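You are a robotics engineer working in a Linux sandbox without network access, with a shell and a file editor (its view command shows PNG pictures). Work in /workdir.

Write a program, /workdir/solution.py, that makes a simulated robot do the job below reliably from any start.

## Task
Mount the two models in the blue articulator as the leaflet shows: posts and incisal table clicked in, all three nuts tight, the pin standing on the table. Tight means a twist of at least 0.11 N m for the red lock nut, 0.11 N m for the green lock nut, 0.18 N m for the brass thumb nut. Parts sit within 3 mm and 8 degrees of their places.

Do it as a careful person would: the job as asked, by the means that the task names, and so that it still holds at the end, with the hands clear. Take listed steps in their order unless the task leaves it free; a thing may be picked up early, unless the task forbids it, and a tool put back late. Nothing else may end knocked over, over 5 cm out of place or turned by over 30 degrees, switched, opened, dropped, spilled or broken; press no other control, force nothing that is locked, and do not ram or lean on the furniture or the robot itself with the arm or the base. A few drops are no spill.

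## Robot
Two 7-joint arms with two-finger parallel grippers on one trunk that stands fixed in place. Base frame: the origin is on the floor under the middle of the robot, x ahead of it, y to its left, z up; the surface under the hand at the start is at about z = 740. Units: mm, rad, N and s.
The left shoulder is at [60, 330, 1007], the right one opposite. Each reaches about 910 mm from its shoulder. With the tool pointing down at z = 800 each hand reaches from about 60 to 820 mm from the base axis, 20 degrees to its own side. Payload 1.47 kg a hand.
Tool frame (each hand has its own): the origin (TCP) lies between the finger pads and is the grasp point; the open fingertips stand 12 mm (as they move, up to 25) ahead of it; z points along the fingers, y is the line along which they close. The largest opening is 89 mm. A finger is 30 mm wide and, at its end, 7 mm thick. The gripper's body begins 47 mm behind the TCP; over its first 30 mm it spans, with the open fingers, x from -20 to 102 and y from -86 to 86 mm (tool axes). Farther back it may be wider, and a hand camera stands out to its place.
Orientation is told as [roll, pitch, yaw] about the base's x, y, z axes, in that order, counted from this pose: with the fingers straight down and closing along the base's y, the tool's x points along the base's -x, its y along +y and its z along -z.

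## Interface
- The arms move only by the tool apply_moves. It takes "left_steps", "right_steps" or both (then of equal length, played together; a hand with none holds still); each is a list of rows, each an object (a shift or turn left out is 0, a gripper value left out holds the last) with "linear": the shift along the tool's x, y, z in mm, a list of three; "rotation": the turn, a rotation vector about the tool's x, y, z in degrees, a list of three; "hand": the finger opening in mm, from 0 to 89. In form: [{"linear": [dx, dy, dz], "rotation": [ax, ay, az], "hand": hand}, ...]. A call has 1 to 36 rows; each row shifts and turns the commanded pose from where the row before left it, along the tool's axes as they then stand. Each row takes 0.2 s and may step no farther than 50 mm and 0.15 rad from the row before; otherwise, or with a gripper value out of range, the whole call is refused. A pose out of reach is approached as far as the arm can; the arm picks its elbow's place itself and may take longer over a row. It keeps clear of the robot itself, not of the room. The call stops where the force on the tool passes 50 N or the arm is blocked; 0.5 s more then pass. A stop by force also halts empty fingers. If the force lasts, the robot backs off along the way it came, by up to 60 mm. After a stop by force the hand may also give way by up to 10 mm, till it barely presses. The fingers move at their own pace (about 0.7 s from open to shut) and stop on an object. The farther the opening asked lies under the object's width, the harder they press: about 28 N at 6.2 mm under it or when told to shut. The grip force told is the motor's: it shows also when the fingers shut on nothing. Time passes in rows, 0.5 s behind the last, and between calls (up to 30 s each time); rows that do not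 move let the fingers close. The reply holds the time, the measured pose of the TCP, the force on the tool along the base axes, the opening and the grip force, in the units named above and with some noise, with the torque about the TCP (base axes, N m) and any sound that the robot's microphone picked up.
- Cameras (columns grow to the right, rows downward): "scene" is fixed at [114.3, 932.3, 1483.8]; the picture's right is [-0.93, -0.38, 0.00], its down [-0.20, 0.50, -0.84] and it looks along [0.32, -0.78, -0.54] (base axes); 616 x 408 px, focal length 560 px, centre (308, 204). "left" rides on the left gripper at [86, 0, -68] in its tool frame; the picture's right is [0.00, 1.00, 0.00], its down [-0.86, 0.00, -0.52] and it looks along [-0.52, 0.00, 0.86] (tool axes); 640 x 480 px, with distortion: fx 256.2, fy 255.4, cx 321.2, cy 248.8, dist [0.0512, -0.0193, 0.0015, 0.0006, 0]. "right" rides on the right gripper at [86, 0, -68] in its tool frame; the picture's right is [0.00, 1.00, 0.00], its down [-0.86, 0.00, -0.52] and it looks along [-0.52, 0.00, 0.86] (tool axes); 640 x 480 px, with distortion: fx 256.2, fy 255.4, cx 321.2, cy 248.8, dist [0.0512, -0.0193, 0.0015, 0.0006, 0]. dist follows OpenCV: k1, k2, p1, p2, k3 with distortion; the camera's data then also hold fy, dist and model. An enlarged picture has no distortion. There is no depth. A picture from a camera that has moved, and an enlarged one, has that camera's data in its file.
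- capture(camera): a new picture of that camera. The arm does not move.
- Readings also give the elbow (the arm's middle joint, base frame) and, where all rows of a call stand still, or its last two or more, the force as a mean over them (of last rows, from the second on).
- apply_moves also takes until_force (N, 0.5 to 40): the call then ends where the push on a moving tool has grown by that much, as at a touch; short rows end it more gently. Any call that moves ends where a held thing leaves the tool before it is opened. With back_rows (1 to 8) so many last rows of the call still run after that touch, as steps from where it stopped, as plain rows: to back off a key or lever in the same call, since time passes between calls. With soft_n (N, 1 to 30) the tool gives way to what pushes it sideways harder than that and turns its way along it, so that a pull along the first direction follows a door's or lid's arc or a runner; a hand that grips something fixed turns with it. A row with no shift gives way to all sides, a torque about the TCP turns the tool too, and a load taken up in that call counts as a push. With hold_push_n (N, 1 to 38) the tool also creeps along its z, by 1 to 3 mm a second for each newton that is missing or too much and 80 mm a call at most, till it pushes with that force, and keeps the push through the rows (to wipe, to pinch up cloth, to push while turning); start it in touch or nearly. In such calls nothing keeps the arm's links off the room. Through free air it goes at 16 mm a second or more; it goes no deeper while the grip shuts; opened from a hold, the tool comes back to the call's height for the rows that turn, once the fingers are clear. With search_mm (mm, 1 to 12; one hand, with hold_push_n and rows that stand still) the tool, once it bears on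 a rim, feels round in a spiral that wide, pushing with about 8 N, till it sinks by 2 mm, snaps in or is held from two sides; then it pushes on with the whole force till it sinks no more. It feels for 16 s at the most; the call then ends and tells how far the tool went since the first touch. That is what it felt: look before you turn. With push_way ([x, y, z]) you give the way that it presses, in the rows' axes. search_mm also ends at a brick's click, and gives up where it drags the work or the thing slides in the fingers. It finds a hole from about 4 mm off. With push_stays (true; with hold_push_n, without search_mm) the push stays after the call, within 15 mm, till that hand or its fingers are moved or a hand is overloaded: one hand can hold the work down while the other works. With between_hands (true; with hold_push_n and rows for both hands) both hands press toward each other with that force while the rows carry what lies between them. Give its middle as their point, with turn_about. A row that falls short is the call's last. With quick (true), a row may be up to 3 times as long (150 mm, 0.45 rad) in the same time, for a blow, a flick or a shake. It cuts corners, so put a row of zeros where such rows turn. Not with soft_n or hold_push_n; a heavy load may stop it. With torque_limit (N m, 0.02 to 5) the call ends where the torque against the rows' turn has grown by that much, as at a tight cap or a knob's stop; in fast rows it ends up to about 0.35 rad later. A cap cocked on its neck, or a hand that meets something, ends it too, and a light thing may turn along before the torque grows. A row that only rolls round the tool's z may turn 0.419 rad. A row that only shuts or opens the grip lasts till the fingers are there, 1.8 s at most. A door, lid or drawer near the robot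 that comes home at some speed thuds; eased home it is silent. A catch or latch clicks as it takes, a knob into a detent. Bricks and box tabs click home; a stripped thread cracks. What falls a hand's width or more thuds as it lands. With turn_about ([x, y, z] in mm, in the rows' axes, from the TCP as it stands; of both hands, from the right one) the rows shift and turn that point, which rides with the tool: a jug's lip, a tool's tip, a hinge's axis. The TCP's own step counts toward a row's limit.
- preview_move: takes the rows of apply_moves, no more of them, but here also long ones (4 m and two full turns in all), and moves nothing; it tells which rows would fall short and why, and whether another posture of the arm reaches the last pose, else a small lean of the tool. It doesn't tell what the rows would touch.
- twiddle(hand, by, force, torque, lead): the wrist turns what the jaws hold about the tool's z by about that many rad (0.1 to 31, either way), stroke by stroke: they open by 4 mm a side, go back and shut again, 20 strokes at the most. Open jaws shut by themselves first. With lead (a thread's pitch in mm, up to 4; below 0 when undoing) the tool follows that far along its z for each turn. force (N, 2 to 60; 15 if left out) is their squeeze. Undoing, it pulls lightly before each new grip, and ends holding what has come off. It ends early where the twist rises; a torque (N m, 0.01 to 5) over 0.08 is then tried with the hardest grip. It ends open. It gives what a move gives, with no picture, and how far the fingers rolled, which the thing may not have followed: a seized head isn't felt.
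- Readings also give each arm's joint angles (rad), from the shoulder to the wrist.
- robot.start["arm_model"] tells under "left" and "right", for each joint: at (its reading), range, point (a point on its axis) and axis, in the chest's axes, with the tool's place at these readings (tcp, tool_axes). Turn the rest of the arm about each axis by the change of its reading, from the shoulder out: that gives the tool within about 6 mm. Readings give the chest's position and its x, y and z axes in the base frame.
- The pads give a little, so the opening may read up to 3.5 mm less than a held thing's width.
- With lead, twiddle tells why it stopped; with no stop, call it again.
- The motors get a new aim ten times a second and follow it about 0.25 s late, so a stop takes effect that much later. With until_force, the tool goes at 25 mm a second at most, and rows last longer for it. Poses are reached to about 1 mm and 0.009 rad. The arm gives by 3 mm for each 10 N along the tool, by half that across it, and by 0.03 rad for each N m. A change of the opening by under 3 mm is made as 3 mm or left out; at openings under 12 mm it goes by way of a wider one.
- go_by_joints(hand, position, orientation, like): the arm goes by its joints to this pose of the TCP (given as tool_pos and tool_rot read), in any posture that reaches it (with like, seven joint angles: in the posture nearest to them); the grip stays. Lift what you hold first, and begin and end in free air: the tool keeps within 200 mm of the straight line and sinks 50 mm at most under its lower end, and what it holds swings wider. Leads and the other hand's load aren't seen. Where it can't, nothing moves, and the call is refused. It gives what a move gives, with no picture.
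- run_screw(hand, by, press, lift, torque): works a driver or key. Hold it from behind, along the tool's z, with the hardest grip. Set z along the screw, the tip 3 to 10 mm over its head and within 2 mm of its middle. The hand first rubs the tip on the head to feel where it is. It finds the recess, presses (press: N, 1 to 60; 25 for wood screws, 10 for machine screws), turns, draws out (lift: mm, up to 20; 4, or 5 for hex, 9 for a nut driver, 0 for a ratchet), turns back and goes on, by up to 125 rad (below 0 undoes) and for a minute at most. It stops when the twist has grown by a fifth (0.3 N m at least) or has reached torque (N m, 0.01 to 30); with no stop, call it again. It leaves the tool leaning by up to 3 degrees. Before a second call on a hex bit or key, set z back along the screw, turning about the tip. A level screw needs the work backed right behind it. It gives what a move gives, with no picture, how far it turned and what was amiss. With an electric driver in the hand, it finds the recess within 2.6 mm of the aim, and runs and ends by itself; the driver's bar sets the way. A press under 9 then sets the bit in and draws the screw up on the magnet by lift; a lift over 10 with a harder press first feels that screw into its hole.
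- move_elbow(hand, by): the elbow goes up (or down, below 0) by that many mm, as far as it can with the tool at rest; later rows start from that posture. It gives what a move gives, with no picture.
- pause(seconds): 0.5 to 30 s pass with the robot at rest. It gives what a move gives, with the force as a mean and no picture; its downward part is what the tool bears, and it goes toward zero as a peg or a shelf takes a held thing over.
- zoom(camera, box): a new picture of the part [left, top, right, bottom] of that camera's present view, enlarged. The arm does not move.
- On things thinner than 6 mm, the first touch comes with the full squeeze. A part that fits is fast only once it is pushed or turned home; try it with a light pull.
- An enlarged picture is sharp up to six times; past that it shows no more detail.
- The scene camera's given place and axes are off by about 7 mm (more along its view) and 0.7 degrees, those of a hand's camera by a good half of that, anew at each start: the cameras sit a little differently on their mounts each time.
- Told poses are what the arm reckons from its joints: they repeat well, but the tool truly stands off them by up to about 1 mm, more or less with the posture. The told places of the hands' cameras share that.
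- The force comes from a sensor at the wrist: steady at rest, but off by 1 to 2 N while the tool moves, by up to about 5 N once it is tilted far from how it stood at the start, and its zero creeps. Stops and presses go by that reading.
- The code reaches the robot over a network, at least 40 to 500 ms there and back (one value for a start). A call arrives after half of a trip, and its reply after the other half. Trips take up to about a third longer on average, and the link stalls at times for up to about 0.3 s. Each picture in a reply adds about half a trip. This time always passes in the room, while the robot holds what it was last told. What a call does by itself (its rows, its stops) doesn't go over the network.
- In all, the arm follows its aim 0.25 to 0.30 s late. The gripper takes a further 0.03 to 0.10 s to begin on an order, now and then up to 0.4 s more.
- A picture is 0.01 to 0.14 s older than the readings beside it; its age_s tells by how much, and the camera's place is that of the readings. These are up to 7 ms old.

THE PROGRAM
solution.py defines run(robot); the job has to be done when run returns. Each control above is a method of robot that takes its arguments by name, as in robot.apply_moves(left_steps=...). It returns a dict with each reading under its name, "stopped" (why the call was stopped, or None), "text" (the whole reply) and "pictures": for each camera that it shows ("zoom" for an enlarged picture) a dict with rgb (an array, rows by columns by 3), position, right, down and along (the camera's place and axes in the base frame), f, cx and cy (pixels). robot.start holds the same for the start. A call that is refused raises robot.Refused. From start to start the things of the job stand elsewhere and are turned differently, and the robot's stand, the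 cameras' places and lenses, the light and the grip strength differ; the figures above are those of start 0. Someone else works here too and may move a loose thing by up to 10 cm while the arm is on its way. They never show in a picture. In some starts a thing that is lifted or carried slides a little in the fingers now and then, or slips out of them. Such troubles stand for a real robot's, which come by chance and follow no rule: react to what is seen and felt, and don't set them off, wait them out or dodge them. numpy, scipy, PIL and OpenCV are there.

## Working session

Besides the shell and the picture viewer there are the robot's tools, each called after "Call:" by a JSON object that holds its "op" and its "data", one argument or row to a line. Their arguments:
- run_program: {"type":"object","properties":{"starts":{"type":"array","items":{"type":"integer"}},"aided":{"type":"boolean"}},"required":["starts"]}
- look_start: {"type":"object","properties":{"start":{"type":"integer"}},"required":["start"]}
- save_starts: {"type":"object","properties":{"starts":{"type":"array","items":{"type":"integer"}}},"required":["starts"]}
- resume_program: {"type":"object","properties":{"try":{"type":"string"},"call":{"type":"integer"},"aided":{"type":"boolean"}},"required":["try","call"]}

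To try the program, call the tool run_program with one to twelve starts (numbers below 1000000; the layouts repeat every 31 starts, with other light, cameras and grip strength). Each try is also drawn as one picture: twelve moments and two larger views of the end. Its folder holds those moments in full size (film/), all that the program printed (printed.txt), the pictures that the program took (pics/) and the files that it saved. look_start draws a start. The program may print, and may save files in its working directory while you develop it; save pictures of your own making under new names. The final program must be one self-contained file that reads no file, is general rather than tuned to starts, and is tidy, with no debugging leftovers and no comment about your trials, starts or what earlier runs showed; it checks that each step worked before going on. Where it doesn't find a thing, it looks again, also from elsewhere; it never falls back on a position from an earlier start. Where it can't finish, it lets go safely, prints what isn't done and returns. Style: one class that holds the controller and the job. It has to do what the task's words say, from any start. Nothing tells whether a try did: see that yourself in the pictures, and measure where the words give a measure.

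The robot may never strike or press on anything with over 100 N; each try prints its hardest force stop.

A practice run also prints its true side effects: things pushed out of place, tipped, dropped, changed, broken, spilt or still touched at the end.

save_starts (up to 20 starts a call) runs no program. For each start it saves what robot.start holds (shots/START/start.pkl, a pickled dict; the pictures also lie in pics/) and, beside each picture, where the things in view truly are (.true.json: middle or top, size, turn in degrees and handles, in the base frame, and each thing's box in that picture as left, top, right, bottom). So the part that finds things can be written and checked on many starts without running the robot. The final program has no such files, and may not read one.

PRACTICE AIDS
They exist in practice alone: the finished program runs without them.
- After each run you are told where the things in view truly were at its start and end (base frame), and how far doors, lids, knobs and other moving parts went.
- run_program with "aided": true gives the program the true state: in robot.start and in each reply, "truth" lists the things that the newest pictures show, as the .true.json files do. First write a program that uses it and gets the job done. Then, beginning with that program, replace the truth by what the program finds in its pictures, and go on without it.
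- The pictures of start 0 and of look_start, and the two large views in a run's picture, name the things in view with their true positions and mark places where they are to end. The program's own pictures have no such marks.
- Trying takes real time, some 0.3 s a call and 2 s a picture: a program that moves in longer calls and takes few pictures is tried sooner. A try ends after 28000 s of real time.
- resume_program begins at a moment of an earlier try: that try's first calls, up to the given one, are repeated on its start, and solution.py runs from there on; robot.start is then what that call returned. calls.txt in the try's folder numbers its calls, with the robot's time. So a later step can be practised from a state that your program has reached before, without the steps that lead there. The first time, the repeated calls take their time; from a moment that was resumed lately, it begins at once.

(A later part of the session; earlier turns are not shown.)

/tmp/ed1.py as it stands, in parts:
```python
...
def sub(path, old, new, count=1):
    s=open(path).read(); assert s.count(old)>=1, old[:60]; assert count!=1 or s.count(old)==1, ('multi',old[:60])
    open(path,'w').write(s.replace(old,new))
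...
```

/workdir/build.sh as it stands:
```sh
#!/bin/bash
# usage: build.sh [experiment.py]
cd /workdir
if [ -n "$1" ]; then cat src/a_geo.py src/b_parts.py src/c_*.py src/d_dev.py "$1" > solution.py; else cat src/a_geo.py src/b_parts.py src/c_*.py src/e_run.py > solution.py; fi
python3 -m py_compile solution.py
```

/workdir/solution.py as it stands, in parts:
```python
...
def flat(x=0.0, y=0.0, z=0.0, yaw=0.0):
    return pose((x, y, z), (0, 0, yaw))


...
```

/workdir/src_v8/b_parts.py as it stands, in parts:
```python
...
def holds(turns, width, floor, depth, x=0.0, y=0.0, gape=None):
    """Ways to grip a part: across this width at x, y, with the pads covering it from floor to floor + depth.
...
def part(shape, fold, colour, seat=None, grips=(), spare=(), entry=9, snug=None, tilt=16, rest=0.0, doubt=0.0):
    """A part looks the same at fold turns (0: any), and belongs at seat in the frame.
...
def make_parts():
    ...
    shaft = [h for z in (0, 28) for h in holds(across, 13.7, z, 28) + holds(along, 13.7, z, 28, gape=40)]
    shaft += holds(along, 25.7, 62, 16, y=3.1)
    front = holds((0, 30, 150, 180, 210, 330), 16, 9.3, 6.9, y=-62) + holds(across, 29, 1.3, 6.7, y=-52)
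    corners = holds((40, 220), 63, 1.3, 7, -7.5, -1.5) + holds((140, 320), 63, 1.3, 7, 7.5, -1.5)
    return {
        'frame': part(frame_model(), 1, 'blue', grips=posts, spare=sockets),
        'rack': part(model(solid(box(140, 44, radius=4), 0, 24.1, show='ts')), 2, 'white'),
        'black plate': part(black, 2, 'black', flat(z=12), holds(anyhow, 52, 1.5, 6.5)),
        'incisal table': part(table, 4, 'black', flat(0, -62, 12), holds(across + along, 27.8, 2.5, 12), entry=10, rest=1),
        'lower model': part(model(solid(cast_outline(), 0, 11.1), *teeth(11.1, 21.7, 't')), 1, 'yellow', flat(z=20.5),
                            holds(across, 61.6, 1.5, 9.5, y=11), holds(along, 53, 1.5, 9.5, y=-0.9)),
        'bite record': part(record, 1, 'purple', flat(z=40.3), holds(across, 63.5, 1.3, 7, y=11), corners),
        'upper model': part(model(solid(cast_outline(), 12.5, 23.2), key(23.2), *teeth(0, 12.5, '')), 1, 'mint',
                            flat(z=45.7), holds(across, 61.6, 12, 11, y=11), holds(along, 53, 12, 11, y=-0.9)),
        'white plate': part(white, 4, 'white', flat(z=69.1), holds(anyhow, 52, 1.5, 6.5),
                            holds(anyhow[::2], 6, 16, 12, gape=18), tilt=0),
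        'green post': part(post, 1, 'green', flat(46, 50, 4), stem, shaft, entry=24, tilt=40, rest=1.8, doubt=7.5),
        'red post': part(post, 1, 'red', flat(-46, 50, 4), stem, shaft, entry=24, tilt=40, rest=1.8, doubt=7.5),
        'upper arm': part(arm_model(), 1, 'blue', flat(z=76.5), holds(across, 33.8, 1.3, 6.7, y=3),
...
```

```bash
cd /workdir && cat src/a_geo.py | head -140; cat src/d_dev.py
```

```text
"""Mounts the two dental models in the blue articulator, step by step as its leaflet shows.

Parts are found by colour in pictures from the hand cameras and measured by fitting edge models
to enlarged pictures. Poses are 4 x 4 matrices; units are mm, rad and N.
"""
from contextlib import suppress
from functools import cache, partial
from itertools import islice, product
from types import SimpleNamespace

import cv2
import numpy as np
from scipy import ndimage
from scipy.interpolate import CubicSpline
from scipy.spatial import cKDTree
from scipy.spatial.transform import Rotation

DEG = np.pi / 180
TABLE = 740.0
VOXEL = 0.5


# ---------------------------------------------------------------- poses

def pose(shift=(0, 0, 0), turn=(0, 0, 0)):
    T = np.eye(4)
    T[:3, :3] = Rotation.from_rotvec(turn).as_matrix()
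    T[:3, 3] = shift
    return T


def flat(x=0.0, y=0.0, z=0.0, yaw=0.0):
    return pose((x, y, z), (0, 0, yaw))


def inv(T):
    return np.linalg.inv(T)


def apply(T, points):
    return np.asarray(points, float) @ T[:3, :3].T + T[:3, 3]


def unit(v):
    return v / np.maximum(np.linalg.norm(v, axis=-1, keepdims=True), 1e-9)


def turn_of(T):
    return Rotation.from_matrix(T[:3, :3]).as_rotvec()


def yaw_of(T):
    return np.arctan2(-T[0, 1], T[1, 1])


def upright(T):
    """The pose that a part would have there if it stood flat on the table."""
    return flat(*T[:2, 3], TABLE, yaw_of(T))


def lean_of(T):
    return np.arccos(np.clip(T[2, 2], -1, 1))


def standing(T):
    return lean_of(T) < 4 * DEG and T[2, 3] < TABLE + 2


def tumbled(T):
    return lean_of(T) > 10 * DEG


def wrap(angle, period=2 * np.pi):
    return (angle + period / 2) % period - period / 2


def raised(T, height):
    return pose((0, 0, height)) @ T


def about(T, point, turn):
    """T turned about a point, both given in the base frame."""
    return pose(point, turn) @ pose(-np.asarray(point)) @ T


def gap(A, B):
    """Distance and angle between two poses."""
    return np.linalg.norm(A[:3, 3] - B[:3, 3]), np.linalg.norm(turn_of(inv(A) @ B))


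def lattice(axes, span, step):
    """Shifts along the axes, up to span either way."""
    steps = np.arange(-round(span / step), round(span / step) + 1) * step
    return np.array(list(product(steps, repeat=len(axes)))) @ np.asarray(axes, float)


def attitudes(fold, spacing):
    """Evenly spread turns of a thing that looks the same at fold turns about its z (0: at any)."""
    count, steps = int(4 * np.pi / spacing ** 2), int(2 * np.pi / spacing / fold) if fold else 1
    return [flat(yaw=2.39996 * k) @ pose(turn=(np.arccos(1 - (2 * k + 1) / count), 0, 0))
            @ flat(yaw=2 * np.pi * step / steps / max(fold, 1)) for k in range(count) for step in range(steps)]


def between(A, B, step=40.0, turn=0.13):
    """Evenly spaced poses on the straight way from A to B, without A."""
    distance, angle = gap(A, B)
    count = int(np.ceil(max(distance / step, angle / turn, 1e-3)))
    shift, twist = B[:3, 3] - A[:3, 3], turn_of(inv(A) @ B)
    return [pose(shift * k / count) @ A @ pose(turn=twist * k / count) for k in range(1, count + 1)]


# ---------------------------------------------------------------- edge models

def circle(radius, x=0.0, y=0.0, corners=40):
    a = np.arange(corners) * 2 * np.pi / corners
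    return np.c_[x + radius * np.cos(a), y + radius * np.sin(a)]


def rounded(corners, radii):
    corners, out = np.array(corners, float), []
    for a, b, c, r in zip(np.roll(corners, 1, 0), corners, np.roll(corners, -1, 0),
                          np.broadcast_to(radii, len(corners))):
        if r <= 0:
            out.append(b)
            continue
        u, v = unit(a - b), unit(c - b)
        half = np.arccos(u @ v) / 2
        middle, arc = b + unit(u + v) * r / np.sin(half), np.pi - 2 * half
        first, last = b + u * r / np.tan(half) - middle, b + v * r / np.tan(half) - middle
        out += [middle + (first * np.sin((1 - t) * arc) + last * np.sin(t * arc)) / np.sin(arc)
                for t in np.linspace(0, 1, 5 if arc > 0.7 else 2)]
    return np.array(out)


def box(width, depth, x=0.0, y=0.0, radius=0.0):
    return rounded(np.array([[1, -1], [1, 1], [-1, 1], [-1, -1]]) * [width / 2, depth / 2] + [x, y], radius)


def mirrored(half, radii):
    return rounded(np.r_[half, np.array(half)[::-1] * [-1, 1]], radii + radii[::-1])

# ================================================================ DEV HARNESS
import pickle, os, time, traceback, warnings
warnings.filterwarnings('ignore','Gimbal')
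from PIL import Image
np.set_printoptions(suppress=True, precision=2, linewidth=170)
TRUE={'articulator frame':('frame',(0,-6.5,10.5)),'post rack':('rack',(0,0,12)),'black mounting plate':('black plate',(0,0,6)),'incisal table':('incisal table',(0,0,7.5)),
 'yellow lower model':('lower model',(0,-1,11.5)),'purple bite record':('bite record',(0,-3.8,4)),'green upper model':('upper model',(0,-1,14)),'white mounting plate':('white plate',(0,0,15)),
 'green post':('green post',(0,3.1,47)),'red post':('red post',(0,3.1,47)),'upper arm':('upper arm',(0,-8.5,8)),'green lock nut':('green nut',(0,0,7)),'red lock nut':('red nut',(0,0,7)),'brass thumb nut':('brass nut',(0,0,7)),'incisal pin':('pin',(0,0,43))}
def true_poses(things):
    return {TRUE[t['name']][0]:flat(*t['centre'],t['yaw']*DEG)@pose(-np.array(TRUE[t['name']][1])) for t in things or [] if t['name'] in TRUE}
def ps(T): return f"{T[:3,3].round(1)} rpy{(Rotation.from_matrix(T[:3,:3]).as_euler('xyz')/DEG).round(1)}"
def log(*a):
    with open('log.txt','a') as f: print(*a,file=f)
class Spy:
    def __init__(s,robot): s.r=robot; s.start=robot.start; s.Refused=robot.Refused; s.n=0; s.truth={}; s.fresh={}; s.loud=False; s.h='right'; s.t=0; s.take(robot.start)
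    def take(s,r):
        if r.get('truth'): s.fresh={t['name']:t for t in r['truth']}; s.truth.update(s.fresh)
    def __getattr__(s,k):
        def call(**kw):
            try: r=getattr(s.r,k)(**kw)
            except s.Refused as e: log('REFUSED',k,e); raise
            s.n+=1; s.take(r); s.t=r.get('time_s',s.t)
            if k not in('zoom','capture'):
                extra=[l for l in r['text'].split('\n') if not l.startswith(('left_','right_','chest','time_s','left joints','right joints','truth')) and 'an f, cx' not in l and l!='taken' and not l.startswith('stops so far')]
                h=s.h=kw.get('hand') or ('left' if 'left_steps' in kw else 'right' if 'right_steps' in kw else s.h)
                line=' '.join(map(str,(f"   #{s.n} t={r.get('time_s')} {h[0]} {k.replace('apply_moves','')}",*[f'{a}={b}' for a,b in kw.items() if 'steps' not in a and a not in('push_way','like','position','orientation','hand')],r.get(h+'_tool_pos'),'F',r.get(h+'_contact_force'),'w',r.get(h+'_grip_width'),'|',' / '.join(extra).replace('the commanded pose now lies on the row','@').split('@')[0].replace('the force on the tool changed by as much as was asked','TOUCH')[:330])))
                with open('all.txt','a') as f: print(line,'M',r.get(h+'_ft_torque'),np.round(r[h+'_joint angles'],1),file=f)
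                if extra or s.loud or k=='move_elbow': log(line,*([np.round(r[h+'_joint angles'],1)] if k=='move_elbow' else []))
            return r
        return call
def draw(shot,m,T,name):
    im=np.clip(255*(shot.image/np.percentile(shot.image,99))**.75,0,255).astype(np.uint8)
    for u in project(shot,apply(T,m.points[visible(shot,m,T)]))[0]: cv2.circle(im,tuple(np.round(np.clip(u,-1e4,1e4)*16).astype(int).tolist()),12,(255,255,0),-1,cv2.LINE_AA,4)
    os.makedirs('ov',exist_ok=True); Image.fromarray(im).save(f'ov/{name}.jpg',quality=88)
class Dev(Articulator):
    def __init__(s,robot,state=None):
        spy=Spy(robot)
        if state:
            d=pickle.load(open(state,'rb')); spy.start={**d['start'],**robot.start,'pictures':d['start']['pictures']}; spy.n=d['n']; spy.truth={**d['truth'],**spy.truth}
        Articulator.__init__(s,spy); s.events=[]
        if state:
            for k,v in d['attrs'].items(): setattr(s,k,v)
            s.racked-=set(s.mounted); s.events=[]
    def save(s,tag):
        attrs={k:v for k,v in s.__dict__.items() if k not in('robot','parts','last_shot')}
        attrs['reading']={k:v for k,v in s.reading.items() if k not in('pictures',)}
        os.makedirs('st',exist_ok=True)
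        pickle.dump(dict(attrs=attrs,n=s.robot.n,truth=s.robot.truth,start=s.robot.start),open(f'st/{s.robot.n}.pkl','wb')); log(f'==== {tag}: call {s.robot.n} t={s.reading["time_s"]}')
    def event(s,text): s.events.append(f'#{s.robot.n} {text}'); log('!!',text)
    def shoot(s,*a,**k):
        s.last_shot=shot=Articulator.shoot(s,*a,**k); shot.n=s.robot.n
        os.makedirs('shots',exist_ok=True)
        pickle.dump(dict(shot={k:v for k,v in shot.__dict__.items() if k not in('image','others')},name=(list(a[3:])+[k.get('name')])[0],where=dict(s.where),held=s.held and dict(s.held.__dict__),opening=s.opening(shot.hand),truth=dict(s.robot.truth)),open(f'shots/{shot.n}.pkl','wb'))
        return shot
    def err(s,name,T):
        t=[t for n,t in s.robot.fresh.items() if n in TRUE and TRUE[n][0]==name]
        if not t: return ''
        t=t[0]; f=s.parts[name].fold
        return f" err{(apply(T,TRUE[t['name']][1])-t['centre']).round(1)}"+(f" {wrap(yaw_of(T)-t['yaw']*DEG,2*np.pi/f)/DEG:.0f}" if f else '')+(f" tilt {t['tilt']}" if t.get('tilt') else '')
    def measure(s,hand,name,guess,*a,**k):
        T,score,shot=r=Articulator.measure(s,hand,name,guess,*a,**k)
        draw(shot,s.parts[name].model,T,f'{shot.n:04d}_{name.replace(" ","_")}')
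        log(f'  #{shot.n} measure {name} {score:.2f} {ps(T)} d={(inv(guess)@T)[:3,3].round(1)}{s.err(name,T)}'); return r
    def measure_held(s,hand,*a,**k):
        old=s.held.pose; r=Articulator.measure_held(s,hand,*a,**k); shot=s.last_shot; n=s.held.name
        draw(shot,s.parts[n].model,shot.tool@s.held.pose,f'{shot.n:04d}_held_{n.replace(" ","_")}')
        d,a=gap(old,s.held.pose)
        if d>4 or a>5*DEG or r<0.4: s.event(f'held {n} {r:.2f} {d:.0f}mm {a/DEG:.0f}deg')
        log(f'  #{shot.n} held {n} {r:.2f} change {ps(inv(old)@s.held.pose)} w={s.opening(hand)}{s.err(n,shot.tool@s.held.pose)}'); return r
    def offset(s,seat):
        r=Articulator.offset(s,seat); t=f'  offset {ps(inv(seat)@s.tool(s.held.hand)@s.held.pose)} F{s.force(s.held.hand)} bias {s.bias}'
        if t!=getattr(s,'_t',''): log(t)
        s._t=t; return r
    def install(s,name):
        s.save(name); return Articulator.install(s,name)
    def pick(s,pl):
        log(f'PICK {pl.name} {pl.hand} lean {lean_of(pl.grasp@DOWN)/DEG:.0f} hand lean {lean_of(s.where[pl.name]@pl.grasp@DOWN)/DEG:.0f} turn {pl.hold.turn/DEG:.0f} cost {pl.cost:.0f}'); r=Articulator.pick(s,pl)
        if not r: s.event('pick failed '+pl.name)
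        return r
    def push(s,hand,force,**k):
        if 'search_mm' in k: s.event('search '+str(s.held and s.held.name))
        s.robot.loud=True; r=Articulator.push(s,hand,force,**k); s.robot.loud=False; return r
    def survey(s,names,everywhere=False):
        if not everywhere: s.event(f'survey {names}')
        return Articulator.survey(s,names,everywhere)
    def calibrate(s,hand):
        r=Articulator.calibrate(s,hand); log('CAL',hand,r,ps(inv(MOUNT)@s.mount[hand]))
        if not r: s.event('calibration failed '+hand)
        return r
    def fly(s,hand,goal,*a,**k):
        r=Articulator.fly(s,hand,goal,*a,**k)
        if not r: s.event(f'fly short {gap(s.tool(hand),goal)[0]:.0f} mm')
        return r
    def set_aside(s,name,*a): s.event('aside '+name); return Articulator.set_aside(s,name,*a)
    def put_back(s,*a): s.event('put back '+s.held.name); return Articulator.put_back(s,*a)
    def plan_shift(s): r=Articulator.plan_shift(s); s.event(f'shift {(r[0]-s.where["frame"])[:2,3].round()} {r[2]}'); return r
    def set_in(s,pl):
        r=Articulator.set_in(s,pl)
        if not r: s.event('set_in failed '+pl.name)
        return r
    def approach(s,hand,goal,height):
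        s._miss=[]; s._goal=goal; r=Articulator.approach(s,hand,goal,height); log('  approach',' '.join(s._miss)); s._goal=None; return r
    def touch(s,hand,goal,*a):
        r=Articulator.touch(s,hand,goal,*a); log('  touch',(s.tool(hand)-goal)[:3,3].round(1),f'{gap(s.tool(hand),goal)[1]/DEG:.1f}'); return r
    def line(s,hand,*a,**k):
        r=Articulator.line(s,hand,*a,**k)
        if getattr(s,'_goal',None) is not None: s._miss.append('%.1f,%.1f'%tuple((s.tool(hand)-s._goal)[:2,3]))
        return r
    def sits(s,name):
        r=Articulator.sits(s,name)
        if not r: s.event('does not sit '+name)
        if name=='pin':
            hand=next(h for h in SIDE if h not in s.parked); T,sc,_=s.measure(hand,'upper arm',s.where['upper arm'],4,3*DEG,(0.6,0.01)); F=inv(s.where['frame'])
            log('FINAL pin middle',apply(F@s.where['pin'],(0,0,43)).round(1),'tip',(F@s.where['pin'])[:3,3].round(1),'bush',apply(F@T,(0,-62,8)).round(1),f'{sc:.2f}')
        return r
    def hunt(s,name,place):
        s.save('hunt '+name); t=time.time(); r=Articulator.hunt(s,name,place); T=s.where[name]
        s.event(f'hunt {name} {r} lean {lean_of(T)/DEG:.0f}'); log(f'  hunted {ps(T)} {s.err(name,T)} real {time.time()-t:.0f}'); return r
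    def centre_pin(s,hand):
        seat=s.where['frame']@s.parts['pin'].seat; log('CENTRE before',ps(inv(seat)@s.tool(hand)@s.held.pose),'arm',ps(inv(s.nearest_seat('upper arm'))@s.where['upper arm']))
        s.robot.loud=True; Articulator.centre_pin(s,hand); s.robot.loud=False; log('CENTRE after',ps(inv(seat)@s.tool(hand)@s.held.pose))
    def review(s): s.event('review'); return Articulator.review(s)
    def put_down(s,T): log('  PUT DOWN',ps(T),f'lean {lean_of(T)/DEG:.0f} hand lean {lean_of(T@inv(s.held.pose)@DOWN)/DEG:.0f}'); return Articulator.put_down(s,T)
    def feel_top(s,name,top):
        h,G=r=Articulator.feel_top(s,name,top); log('  top felt',name,ps(inv(G)@s.tool(h))); return r
    def verdict(s):
        s.robot.capture(camera='scene'); things=list(s.robot.truth.values()); W=true_poses(things); tilt={TRUE[t['name']][0]:t.get('tilt') or 0 for t in things if t['name'] in TRUE}
        E={k:inv(s.parts[k].seat)@inv(W['frame'])@W[k] for k in s.mounted}
        d={k:np.linalg.norm(T[:3,3]) for k,T in E.items()}; a={k:max(tilt[k],abs(wrap(yaw_of(T),2*np.pi/s.parts[k].fold))/DEG if s.parts[k].fold else 0) for k,T in E.items()}
        return 'VERDICT %.1f mm (%s), %.0f deg (%s)'%(max(d.values()),max(d,key=d.get),max(a.values()),max(a,key=a.get))
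    def go(s,job=None):
        t=time.time()
        try: (job or s.run)()
        except Exception: print(traceback.format_exc()[-900:])
        with suppress(Exception): print(s.verdict())
        print(f't={s.robot.t} real={time.time()-t:.0f} calls={s.robot.n};','; '.join(s.events)[:700])
_fit=fit_any_way
def fit_any_way(shots,m,*a):
    T,score=r=_fit(shots,m,*a); log(f'  #{shots[0].n} any way {len(shots)} shots {score:.2f} {ps(T)} from {a[-1].round()}')
    for sh in shots: draw(sh,m,T,f'{sh.n:04d}_any')
    return r
```

```bash
cd /workdir && ./build.sh && awk 'length>122{print FILENAME": "FNR": "length}' solution.py; python3 -m pyflakes solution.py 2>&1 | head; grep -n "open(\|pickle\|truth" solution.py; wc -l solution.py; cp solution.py solution_v8.py; sed -n 140,483p src/a_geo.py
```

```text
solution.py: 595: 123
python3.13: No module named pyflakes
1719 solution.py
    return rounded(np.r_[half, np.array(half)[::-1] * [-1, 1]], radii + radii[::-1])


def solid(low, z0, z1, high=None, cut=False, show='tbs', at=np.eye(4), weight=1.0):
    """A prism or frustum, or a hole if cut. show picks its edges: top, bottom, sides, and those seen from underneath."""
    return SimpleNamespace(low=low, high=low if high is None else high, z0=z0, z1=z1, cut=cut,
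                           show=show, at=at, weight=weight)


def solid_edges(s, spacing=1.3):
    """Points along a solid's edges, each with its tangent and the normals of its two faces."""
    n = len(s.low)
    low, high = np.c_[s.low, np.full(n, s.z0)], np.c_[s.high, np.full(n, s.z1)]
    low_next, high_next, up = np.roll(low, -1, 0), np.roll(high, -1, 0), np.tile([0, 0, 1.0], (n, 1))
    side = unit(np.cross(low_next - low, high - low)) * (-1 if s.cut else 1)
    before, always = np.roll(side, 1, 0), np.ones(n, bool)
    kinds = {'t': (high, high_next, side, up, side + up, always),
             'b': (low, low_next, side, -up, side + up, always),
             'u': (low, low_next, -up, -up, side - up, always),
             's': (low, high, side, before, side + before, (side * before).sum(1) < 0.6)}
    a, b, face1, face2, out, sharp = (np.concatenate(c) for c in zip(*(kinds[k] for k in s.show)))
    length = np.linalg.norm(b - a, axis=1)
    counts = np.maximum(1, np.round(length / spacing)).astype(int)
    i = np.repeat(np.arange(len(a)), counts)
    t = np.concatenate([(np.arange(k) + 0.5) / k for k in counts])[:, None]
    R = s.at[:3, :3].T
    return (apply(s.at, a[i] * (1 - t) + b[i] * t), unit(b - a)[i] @ R, face1[i] @ R, face2[i] @ R,
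            unit(out)[i] @ R, sharp[i], s.weight * np.minimum(length / counts / spacing, 1)[i])


def model(*solids):
    """Edge points to fit, voxels to tell what is hidden, and a point cloud to keep clear of."""
    m = SimpleNamespace()
    m.points, m.tangent, m.face1, m.face2, m.out, m.sharp, m.weight = (
        np.concatenate(c) for c in zip(*(solid_edges(s) for s in solids if s.show)))
    m.corners = np.concatenate([apply(s.at, np.c_[ring, np.full(len(ring), z)]) for s in solids
                                if not s.cut for ring, z in ((s.low, s.z0), (s.high, s.z1))])
    m.low, m.high = m.corners.min(0), m.corners.max(0)
    m.middle, m.radius = (m.low + m.high) / 2, np.linalg.norm(m.high - m.low) / 2
    m.voxels = np.zeros(np.ceil((m.high - m.low) / VOXEL).astype(int), bool)
    for s in solids:
        origin = np.r_[s.low, s.high].min(0)
        size = np.ceil((np.r_[s.low, s.high].max(0) - origin) * 4).astype(int) + 1
        for z in np.arange(s.z0 + 0.15, s.z1, 0.4):
            ring = s.low + (s.high - s.low) * (z - s.z0) / (s.z1 - s.z0)
            mask = np.zeros(size[::-1], np.uint8)
            cv2.fillPoly(mask, [np.round((ring - origin) * 4).astype(np.int32)], 1)
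            if not s.cut:
                mask = cv2.erode(mask, np.ones((3, 3), np.uint8), borderValue=0)
            xy = np.argwhere(mask.T) / 4 + origin
            cells = np.floor((apply(s.at, np.c_[xy, np.full(len(xy), z)]) - m.low) / VOXEL).astype(int)
            cells = cells[((cells >= 0) & (cells < m.voxels.shape)).all(1)]
            m.voxels[tuple(cells.T)] = not s.cut
    skin = np.argwhere(m.voxels & ~ndimage.binary_erosion(m.voxels))
    m.cloud = m.low + (skin[np.unique(skin // 9, axis=0, return_index=True)[1]] + 0.5) * VOXEL
    return m


def blocked(m, points, eye):
    """Which of the points the model hides from the eye, all in the model's own frame."""
    ray = unit(eye - points)
    ray[np.abs(ray) < 1e-6] = 1e-6
    a, b = (m.low - points) / ray, (m.high - points) / ray
    enter = np.maximum(np.minimum(a, b).max(1), 0)
    leave = np.minimum(np.maximum(a, b).min(1), np.linalg.norm(eye - points, axis=1))
    hidden, k = np.zeros(len(points), bool), np.flatnonzero(leave > enter)
    if len(k):
        inside = (leave - enter)[k, None]
        t = enter[k, None] + inside * np.linspace(0, 1, int(inside.max() / 0.9) + 2)
        cells = ((points[k, None] + t[..., None] * ray[k, None] - m.low) / VOXEL).astype(int)
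        cells = np.clip(cells, 0, np.array(m.voxels.shape) - 1)
        hidden[k] = m.voxels[cells[..., 0], cells[..., 1], cells[..., 2]].any(1)
    return hidden


def visible(shot, m, T, every=1):
    """Indices of the edge points that the shot shows, with its others, (model, pose) pairs, in the way."""
    eye = apply(inv(T), shot.camera[:3, 3])
    ray = unit(eye - m.points)
    facing1, facing2 = (ray * m.face1).sum(1), (ray * m.face2).sum(1)
    drawn = np.where(m.sharp, np.maximum(facing1, facing2) > 0.05, facing1 * facing2 < 0)
    k = np.flatnonzero(drawn & (np.abs((ray * m.tangent).sum(1)) < 0.95))[::every]
    k = k[~blocked(m, m.points[k] + 0.7 * m.out[k], eye)]
    for other, at in shot.others:
        k = k[~blocked(other, apply(inv(at) @ T, m.points[k] + 0.7 * m.out[k]), apply(inv(at), shot.camera[:3, 3]))]
    return k


def shown(shots, m, T):
    return sum(m.weight[visible(shot, m, T)].sum() for shot in shots)


# ---------------------------------------------------------------- fitting models to pictures

def project(shot, points, camera=None):
    """Pixels and depths of points in an undistorted picture."""
    d = apply(inv(shot.camera if camera is None else camera), points)
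    depth = np.maximum(d[..., 2], 1.0)
    return shot.f * d[..., :2] / depth[..., None] + [shot.cx, shot.cy], depth


def sample(image, pixels):
    pixels = pixels.astype(np.float32)
    return cv2.remap(image, pixels[..., 0], pixels[..., 1], cv2.INTER_LINEAR, borderMode=cv2.BORDER_REPLICATE)


def find_edges(shot, m, T, reach):
    """For each edge point in view, the three strongest colour steps across it within reach."""
    k = visible(shot, m, T)
    pixels, depth = project(shot, apply(T, m.points[k]))
    inside = (pixels > 4).all(1) & (pixels < np.array(shot.image.shape[1::-1]) - 5).all(1)
    k, pixels, scale = k[inside], pixels[inside], depth[inside] / shot.f
    if len(k) < 12:
        return None
    along = unit(project(shot, apply(T, m.points[k] + 0.2 * m.tangent[k]))[0] - pixels)
    across = along[:, ::-1] * [1, -1]
    length = int(np.ceil(reach / np.median(scale))) + 3
    s = np.arange(-length, length + 1.0)
    line = pixels[:, None] + s[:, None] * across[:, None]
    profile = np.mean([sample(shot.image, line + a * along[:, None]) for a in (-3, -1.5, 0, 1.5, 3)], 0)
    step = np.linalg.norm(profile[:, 2:] - profile[:, :-2], axis=2)
    step /= np.sqrt(np.linalg.norm(profile.mean(1), axis=1) + 30)[:, None]
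    a, b, c = step[:, :-2], step[:, 1:-1], step[:, 2:]
    peak = np.where((b >= a) & (b > c), b, 0)
    row, best = np.arange(len(k))[:, None], np.argsort(-peak, 1)[:, :3]
    fine = np.clip(0.5 * (a - c)[row, best] / np.minimum((a - 2 * b + c)[row, best], -1e-6), -0.5, 0.5)
    g = peak[row, best]
    return SimpleNamespace(shot=shot, points=m.points[k], weight=m.weight[k], across=across, scale=scale,
                           at=(pixels * across).sum(1)[:, None] + s[2:-2][best] + fine,
                           strength=g ** 2 / (g ** 2 + 0.2) * np.sqrt(g / np.maximum(g[:, :1], 1e-6)))


def edge_errors(edges, T, camera=None):
    pixels = project(edges.shot, apply(T, edges.points), camera)[0]
    return ((pixels * edges.across).sum(1)[:, None] - edges.at) * edges.scale[:, None]


def solve(errors, edges, x, spread, tolerance):
    """Robust step on the unknowns x, held to zero by their spread. Also tells the share of edges met."""
    now = errors(x)
    slope = np.stack([(errors(x + 1e-3 * d) - now)[:, 0] / 1e-3 for d in np.diag(spread)], 1)
    strength, weight = np.concatenate([e.strength for e in edges]), np.concatenate([e.weight for e in edges])
    row, step = np.arange(len(now)), np.zeros(len(x))
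    for _ in range(10):
        match = strength / (1 + ((now + (slope @ step)[:, None]) / tolerance) ** 2) ** 2
        best = match.argmax(1)
        w = match[row, best] * weight / 0.4 ** 2
        step = -np.linalg.solve(slope.T @ (slope * w[:, None]) + np.eye(len(x)),
                                slope.T @ (w * now[row, best]) + x / spread)
    return x + step * spread, match[row, best] @ weight / weight.sum()


def refine(shots, m, T, spread, reach=2.5):
    """Fits the pose near T; spread is the doubt in its shifts and turns. Returns it and its score."""
    def moved(x):
        return T @ pose(m.middle) @ pose(x[:3], x[3:]) @ pose(-m.middle)

    x, score = np.zeros(6), 0.0
    finest = max(0.7, 2.2 * project(shots[0], apply(T, m.middle))[1] / shots[0].f)
    for width in np.maximum([reach, 0.6 * reach, 0.4 * reach, 0, 0], finest):
        edges = list(filter(None, (find_edges(shot, m, moved(x), width) for shot in shots)))
        if not edges:
            return T, 0.0
        x, score = solve(lambda y: np.concatenate([edge_errors(e, moved(y)) for e in edges]), edges, x,
                         np.array(spread), 0.4 * width)
    return moved(x), score


def edge_maps(shot, shrink):
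    """How clearly an edge of each of eight directions passes near each pixel of the shrunk picture."""
    image = cv2.resize(shot.image, None, fx=shrink, fy=shrink, interpolation=cv2.INTER_AREA)
    dx, dy = cv2.Sobel(image, -1, 1, 0) / 4, cv2.Sobel(image, -1, 0, 1) / 4
    level = np.linalg.norm(cv2.blur(image, (3, 3)), axis=2) + 30
    steps = [np.linalg.norm(dx * np.cos(a) + dy * np.sin(a), axis=2) for a in np.arange(8) * np.pi / 8]
    maps = []
    for k in range(8):
        g = np.maximum(steps[k] - 1.3 * steps[k - 4], 0) ** 2 / level
        g = g / (g + 0.6)
        maps.append(0.5 * (cv2.GaussianBlur(g, (0, 0), 0.8) + cv2.dilate(g, np.ones((3, 3), np.uint8))))
    return np.pad(maps, ((0, 0), (1, 1), (1, 1)))


def search(shots, m, poses, shifts, step, keep=3, detail=500):
    """Slides each pose over the pictures' edges, by shifts about a step apart. Returns the best few that differ."""
    shrinks = [min(1.0, 1.3 * project(shot, apply(poses[0], m.middle))[1] / shot.f / step) for shot in shots]
    layers, found = [(shot, shrink, edge_maps(shot, shrink)) for shot, shrink in zip(shots, shrinks)], []
    for T in poses:
        met, total = np.zeros(len(shifts)), 0.0
        for shot, shrink, maps in layers:
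            k = visible(shot, m, T, 1 + len(m.points) // detail)
            points = apply(T, m.points[k])
            along = project(shot, apply(T, m.points[k] + 0.2 * m.tangent[k]))[0] - project(shot, points)[0]
            direction = np.round(np.arctan2(along[:, 0], -along[:, 1]) * 8 / np.pi).astype(int) % 8
            pixels = ((project(shot, points + shifts[:, None])[0] + 0.5) * shrink + 1).astype(int)
            u, v = np.clip(pixels[..., 0], 0, maps.shape[2] - 1), np.clip(pixels[..., 1], 0, maps.shape[1] - 1)
            met, total = met + maps[direction, v, u] @ m.weight[k], total + m.weight[k].sum()
        if total > 3:
            found.append((met.max() / total ** 0.7, pose(shifts[met.argmax()]) @ T))
    best = []
    for _, T in sorted(found, key=lambda f: -f[0]):
        if len(best) < keep and all(np.dot(gap(T, B), [1, m.radius]) > 4 * step for B in best):
            best.append(T)
    return best


def fit_any_way(shots, m, fold, anchor, point):
    """Fits a model that may lie any way up, with its anchor near the point. Returns the pose and its score."""
    def anchored(T):
        return pose(point - apply(T, anchor)) @ T

    def polished(T):
        near = [about(T, apply(T, m.middle), turn) for turn in lattice(space, 0.08, 0.08)]
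        for T in search(shots, m, near, lattice(space, step, step / 2), step / 2, 1, 250):
            for reach in (step, 1.5):
                T, score = refine(shots, m, T, (3, 3, 3, 0.1, 0.1, 0.1 if fold else 1e-4), reach)
            if apply(T, m.cloud)[:, 2].min() > TABLE - 4:
                return score * shown(shots, m, T) ** 0.3, T, score
        return 0.0, T, 0.0

    step, space = max(1.5, m.radius / 14), np.eye(3)
    poses = [T for T in map(anchored, attitudes(fold, 11 * DEG)) if apply(T, m.cloud)[:, 2].min() > TABLE - 14]
    poses = [anchored(T) for shot in (shots[0], shots[-1])
             for T in search([shot], m, poses, lattice(shot.camera[:3, :2].T, 7, step), step, 150, 250)]
    level = [anchored(flat(yaw=yaw * DEG)) for yaw in range(0, 360 // fold if fold else 1, 10)]
    shifts = lattice(space, 9, step)
    starts = search(shots, m, poses, shifts, step, 16, 250) + search(shots, m, level, shifts, step, 4, 250)
    best = max(map(polished, starts or level), key=lambda fit: fit[0])
    overturned = [about(best[1], apply(best[1], m.cloud.mean(0)), np.pi * axis) for axis in best[1][:3, :2].T]
    return max([best, *map(polished, overturned)], key=lambda fit: fit[0])[1:]


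# ---------------------------------------------------------------- wide views of the table

CELL = 3.0
GRID = np.stack(np.meshgrid(np.arange(180, 1000, CELL), np.arange(-660, 540, CELL), indexing='ij'), -1)

# Lowest and highest brightness, redness and blueness, as logarithms of their ratio to the table's.
COLOURS = {'table': ((-0.7, -0.08, -0.07), (0.2, 0.07, 0.06)), 'blue': ((-1.2, -0.5, 0.17), (0.6, 0.0, 0.7)),
           'white': ((0.12, 0.07, -0.04), (1.5, 0.24, 0.13)), 'black': ((-2.5, 0.05, -0.01), (-0.1, 0.26, 0.18)),
           'yellow': ((-1.4, 0.09, -1.5), (1.2, 0.55, -0.06)), 'purple': ((-1.2, 0.2, 0.25), (0.7, 1.0, 1.2)),
           'mint': ((0.17, -0.09, -0.11), (0.9, 0.08, 0.05)), 'green': ((-1.8, -1.5, -1.2), (0.4, -0.08, -0.09)),
           'red': ((-1.8, 0.34, -0.25), (0.6, 2.5, 0.22))}


def from_above(view, image, height):
    """The image laid onto the grid at a height over the table; zero where the view doesn't reach."""
    pixels, depth = project(view, np.dstack([GRID, np.full(GRID.shape[:2], TABLE + height)]))
    seen = (pixels > 1).all(2) & (pixels < np.array(image.shape[1::-1]) - 2).all(2) & (depth > 50)
    return (sample(image.astype(np.float32), pixels).T * seen.T).T


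def tones(view):
    """Each pixel's colour relative to that of the table near it, which takes out light and colour cast."""
    def smooth(image, width):
        small = cv2.resize(image.astype(np.float32), None, fx=0.25, fy=0.25, interpolation=cv2.INTER_AREA)
        return cv2.resize(cv2.GaussianBlur(small, (0, 0), width / 4), image.shape[1::-1])

    red, green, blue = np.log(view.image + 4).transpose(2, 0, 1)
    tone = np.dstack([(red + green + blue) / 3, red - green, blue - green])
    ahead = from_above(view, tone, 0)[(GRID[..., 0] < 760) & (np.abs(GRID[..., 1]) < 450)]
    table = usual = np.median(ahead[ahead[:, 0] > np.log(45)], 0)
    for width, tolerance in ((60, 0.6), (35, 0.35), (22, 0.2)):
        weight = np.exp(-(((tone - table)[..., 0] / tolerance) ** 2 + ((tone - usual)[..., 1] / 0.05) ** 2
                          + ((tone - usual)[..., 2] / 0.04) ** 2) / 2)
        table = (smooth(tone * weight[..., None], width) + 0.1 * table) / (smooth(weight, width)[..., None] + 0.1)
    return tone - table


def painted(view, colour):
    low, high = COLOURS[colour]
    return ((view.tones > low) & (view.tones < high)).all(2)


def spots(view, m, colour, fold):
    """The two likeliest places of a part, with their scores: its colour within its outline and table round it."""
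    height = 0.7 * np.percentile(m.cloud[:, 2], 90)
    inner, outer = (from_above(view, painted(view, c), height) for c in (colour, 'table'))
    outline = (m.low[:2] + np.argwhere(m.voxels.any(2))[::3] * VOXEL) @ np.eye(2, 3)
    half = int(np.linalg.norm(outline, axis=1).max() / CELL) + 8
    yaws, scores = np.arange(0, 360 / fold if fold else 1, 10) * DEG, []
    for yaw in yaws:
        inside = np.zeros((2 * half + 1,) * 2, bool)
        inside[tuple(np.round(apply(flat(yaw=yaw), outline)[:, :2] / CELL).astype(int).T + half)] = True
        ring = np.abs(ndimage.distance_transform_edt(~inside) * CELL - 10) < 5
        scores.append(cv2.filter2D(inner, -1, inside / inside.sum()) * cv2.filter2D(outer, -1, ring / ring.sum()) ** 2)
    best, turn, found = np.max(scores, 0), np.argmax(scores, 0), []
    for _ in range(2):
        cell = np.unravel_index(best.argmax(), best.shape)
        found.append((best[cell], flat(*GRID[cell], TABLE, yaws[turn[cell]])))
        best[np.linalg.norm(GRID - GRID[cell], axis=2) < half * CELL] = 0
    return found


def cover(view, mask, known, value):
    """Paints over the (model, pose) pairs in a mask of the view."""
    mask = mask.astype(np.uint8)
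    for m, T in known:
        hull = cv2.convexHull(project(view, apply(T, m.corners))[0].round().astype(np.int32))
        cv2.polylines(cv2.fillConvexPoly(mask, hull, value), [hull], True, value, 9)
    return mask


def lumps(views, colour, alike, cloud):
    """Middles and sizes of what has this colour in most views, apart from the (model, pose) pairs alike and the cloud."""
    levels = np.arange(3, 125, 4)
    masks = [cover(view, painted(view, colour), alike, 0) for view in views]
    votes = sum(np.dstack([from_above(view, mask, level) for level in levels]) for view, mask in zip(views, masks))
    cells = np.argwhere(votes > max(1.4, 0.6 * len(views) - 0.4))
    points = np.c_[GRID[cells[:, 0], cells[:, 1]], TABLE + levels[cells[:, 2]]]
    free, filled = cKDTree(cloud).query(points)[0] > 5.5, np.zeros(votes.shape, bool)
    filled[tuple(cells[free].T)] = True
    labels, weights = ndimage.label(filled)[0][tuple(cells.T)], votes[tuple(cells.T)] ** 6
    points[:, 2] -= np.interp(points[:, 2] - TABLE, (30, 60), (6, 0))  # seen from above, low things seem to reach higher
    return [(np.average(points[labels == k], 0, weights[labels == k]), (labels == k).sum())
            for k in np.unique(labels[free]) if (labels == k).sum() > 8]


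def relief(views, known):
    """Points on whatever else stands on the table; known are the (model, pose) pairs to leave out.

    Space is empty where a view sees table through it. Wide things are taken for leaflets that lean back.
    Next to the robot, where the fingers hide patches of the table, only its edge counts.
    """
    levels = np.arange(0, 55, 6)
    empty = np.zeros(GRID.shape[:2] + levels.shape, bool)
    for view in views:
        even = ndimage.morphological_gradient(view.tones[..., 0], 3) < 0.13
        bare = cover(view, ndimage.binary_opening(painted(view, 'table') & even, np.ones((9, 9))), known, 1)
        empty |= np.dstack([from_above(view, bare, level) > 0.5 for level in levels])
    taken = ndimage.binary_opening(~empty[..., 0], np.ones((3, 3)))
    taken &= (GRID[..., 0] > 360) | (taken.mean(1, keepdims=True) > 0.8)
    heights = ndimage.maximum_filter(taken * 6.0 * np.cumprod(~empty, 2).sum(2), 7) * taken
    heights = ndimage.grey_closing(heights, 7)
    wide = ndimage.maximum_filter(ndimage.minimum_filter(taken, 31), 31) & (GRID[..., 0] > 500)
    behind = np.zeros(GRID.shape[1])
    for row in range(len(GRID)):
        behind = (behind + CELL) * wide[row]
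        heights[row] = np.where(wide[row], 1.38 * behind + 3, heights[row])
    heights, places = heights[::2, ::2], GRID[::2, ::2]
    lowest = ndimage.minimum_filter(heights, 3)
    layers = [(heights > z) & (lowest < z) for z in range(3, 300, 9)]
    return np.concatenate([np.c_[places[heights > 0], TABLE + heights[heights > 0]]] + [
        np.c_[places[wall], np.full(wall.sum(), TABLE + 3.0 + 9 * k)] for k, wall in enumerate(layers)])
```

```bash
cd /workdir && sed -n 595p solution.py && python3 - <<'E'
exec(open('/tmp/ed1.py').read())
sub('src/b_parts.py',"""        'incisal table': part(table, 4, 'black', flat(0, -62, 12), holds(across + along, 27.8, 2.5, 12), entry=10, rest=1),
""","""        'incisal table': part(table, 4, 'black', flat(0, -62, 12), holds(across + along, 27.8, 2.5, 12), entry=10,
                              rest=1),
""")
E
./build.sh && awk 'length>122{print FILENAME": "FNR": "length}' solution.py; cp solution.py solution_v8.py; rm -rf src_v8; cp -r src src_v8
python3 - <<'E'
import ast,re
s=open('/workdir/solution.py').read(); t=ast.parse(s)
names=[n.name for n in ast.walk(t) if isinstance(n,(ast.FunctionDef,ast.ClassDef))]+[a.asname or a.name for n in ast.walk(t) if isinstance(n,(ast.Import,ast.ImportFrom)) for a in n.names]+[x.id for n in t.body if isinstance(n,ast.Assign) for g in n.targets for x in ast.walk(g) if isinstance(x,ast.Name)]
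print([n for n in names if len(re.findall(r'\b'+n+r'\b',s))<2])
for f in ast.walk(t):
    if isinstance(f,ast.FunctionDef):
        st={x.id for x in ast.walk(f) if isinstance(x,ast.Name) and isinstance(x.ctx,ast.Store)}|{a.arg for a in f.args.args}; ld={x.id for x in ast.walk(f) if isinstance(x,ast.Name) and isinstance(x.ctx,ast.Load)}
        u=st-ld-{'_','self'}
        if u: print(f.name,u)
E
```

```text
        'incisal table': part(table, 4, 'black', flat(0, -62, 12), holds(across + along, 27.8, 2.5, 12), entry=10, rest=1),
['__init__']
```

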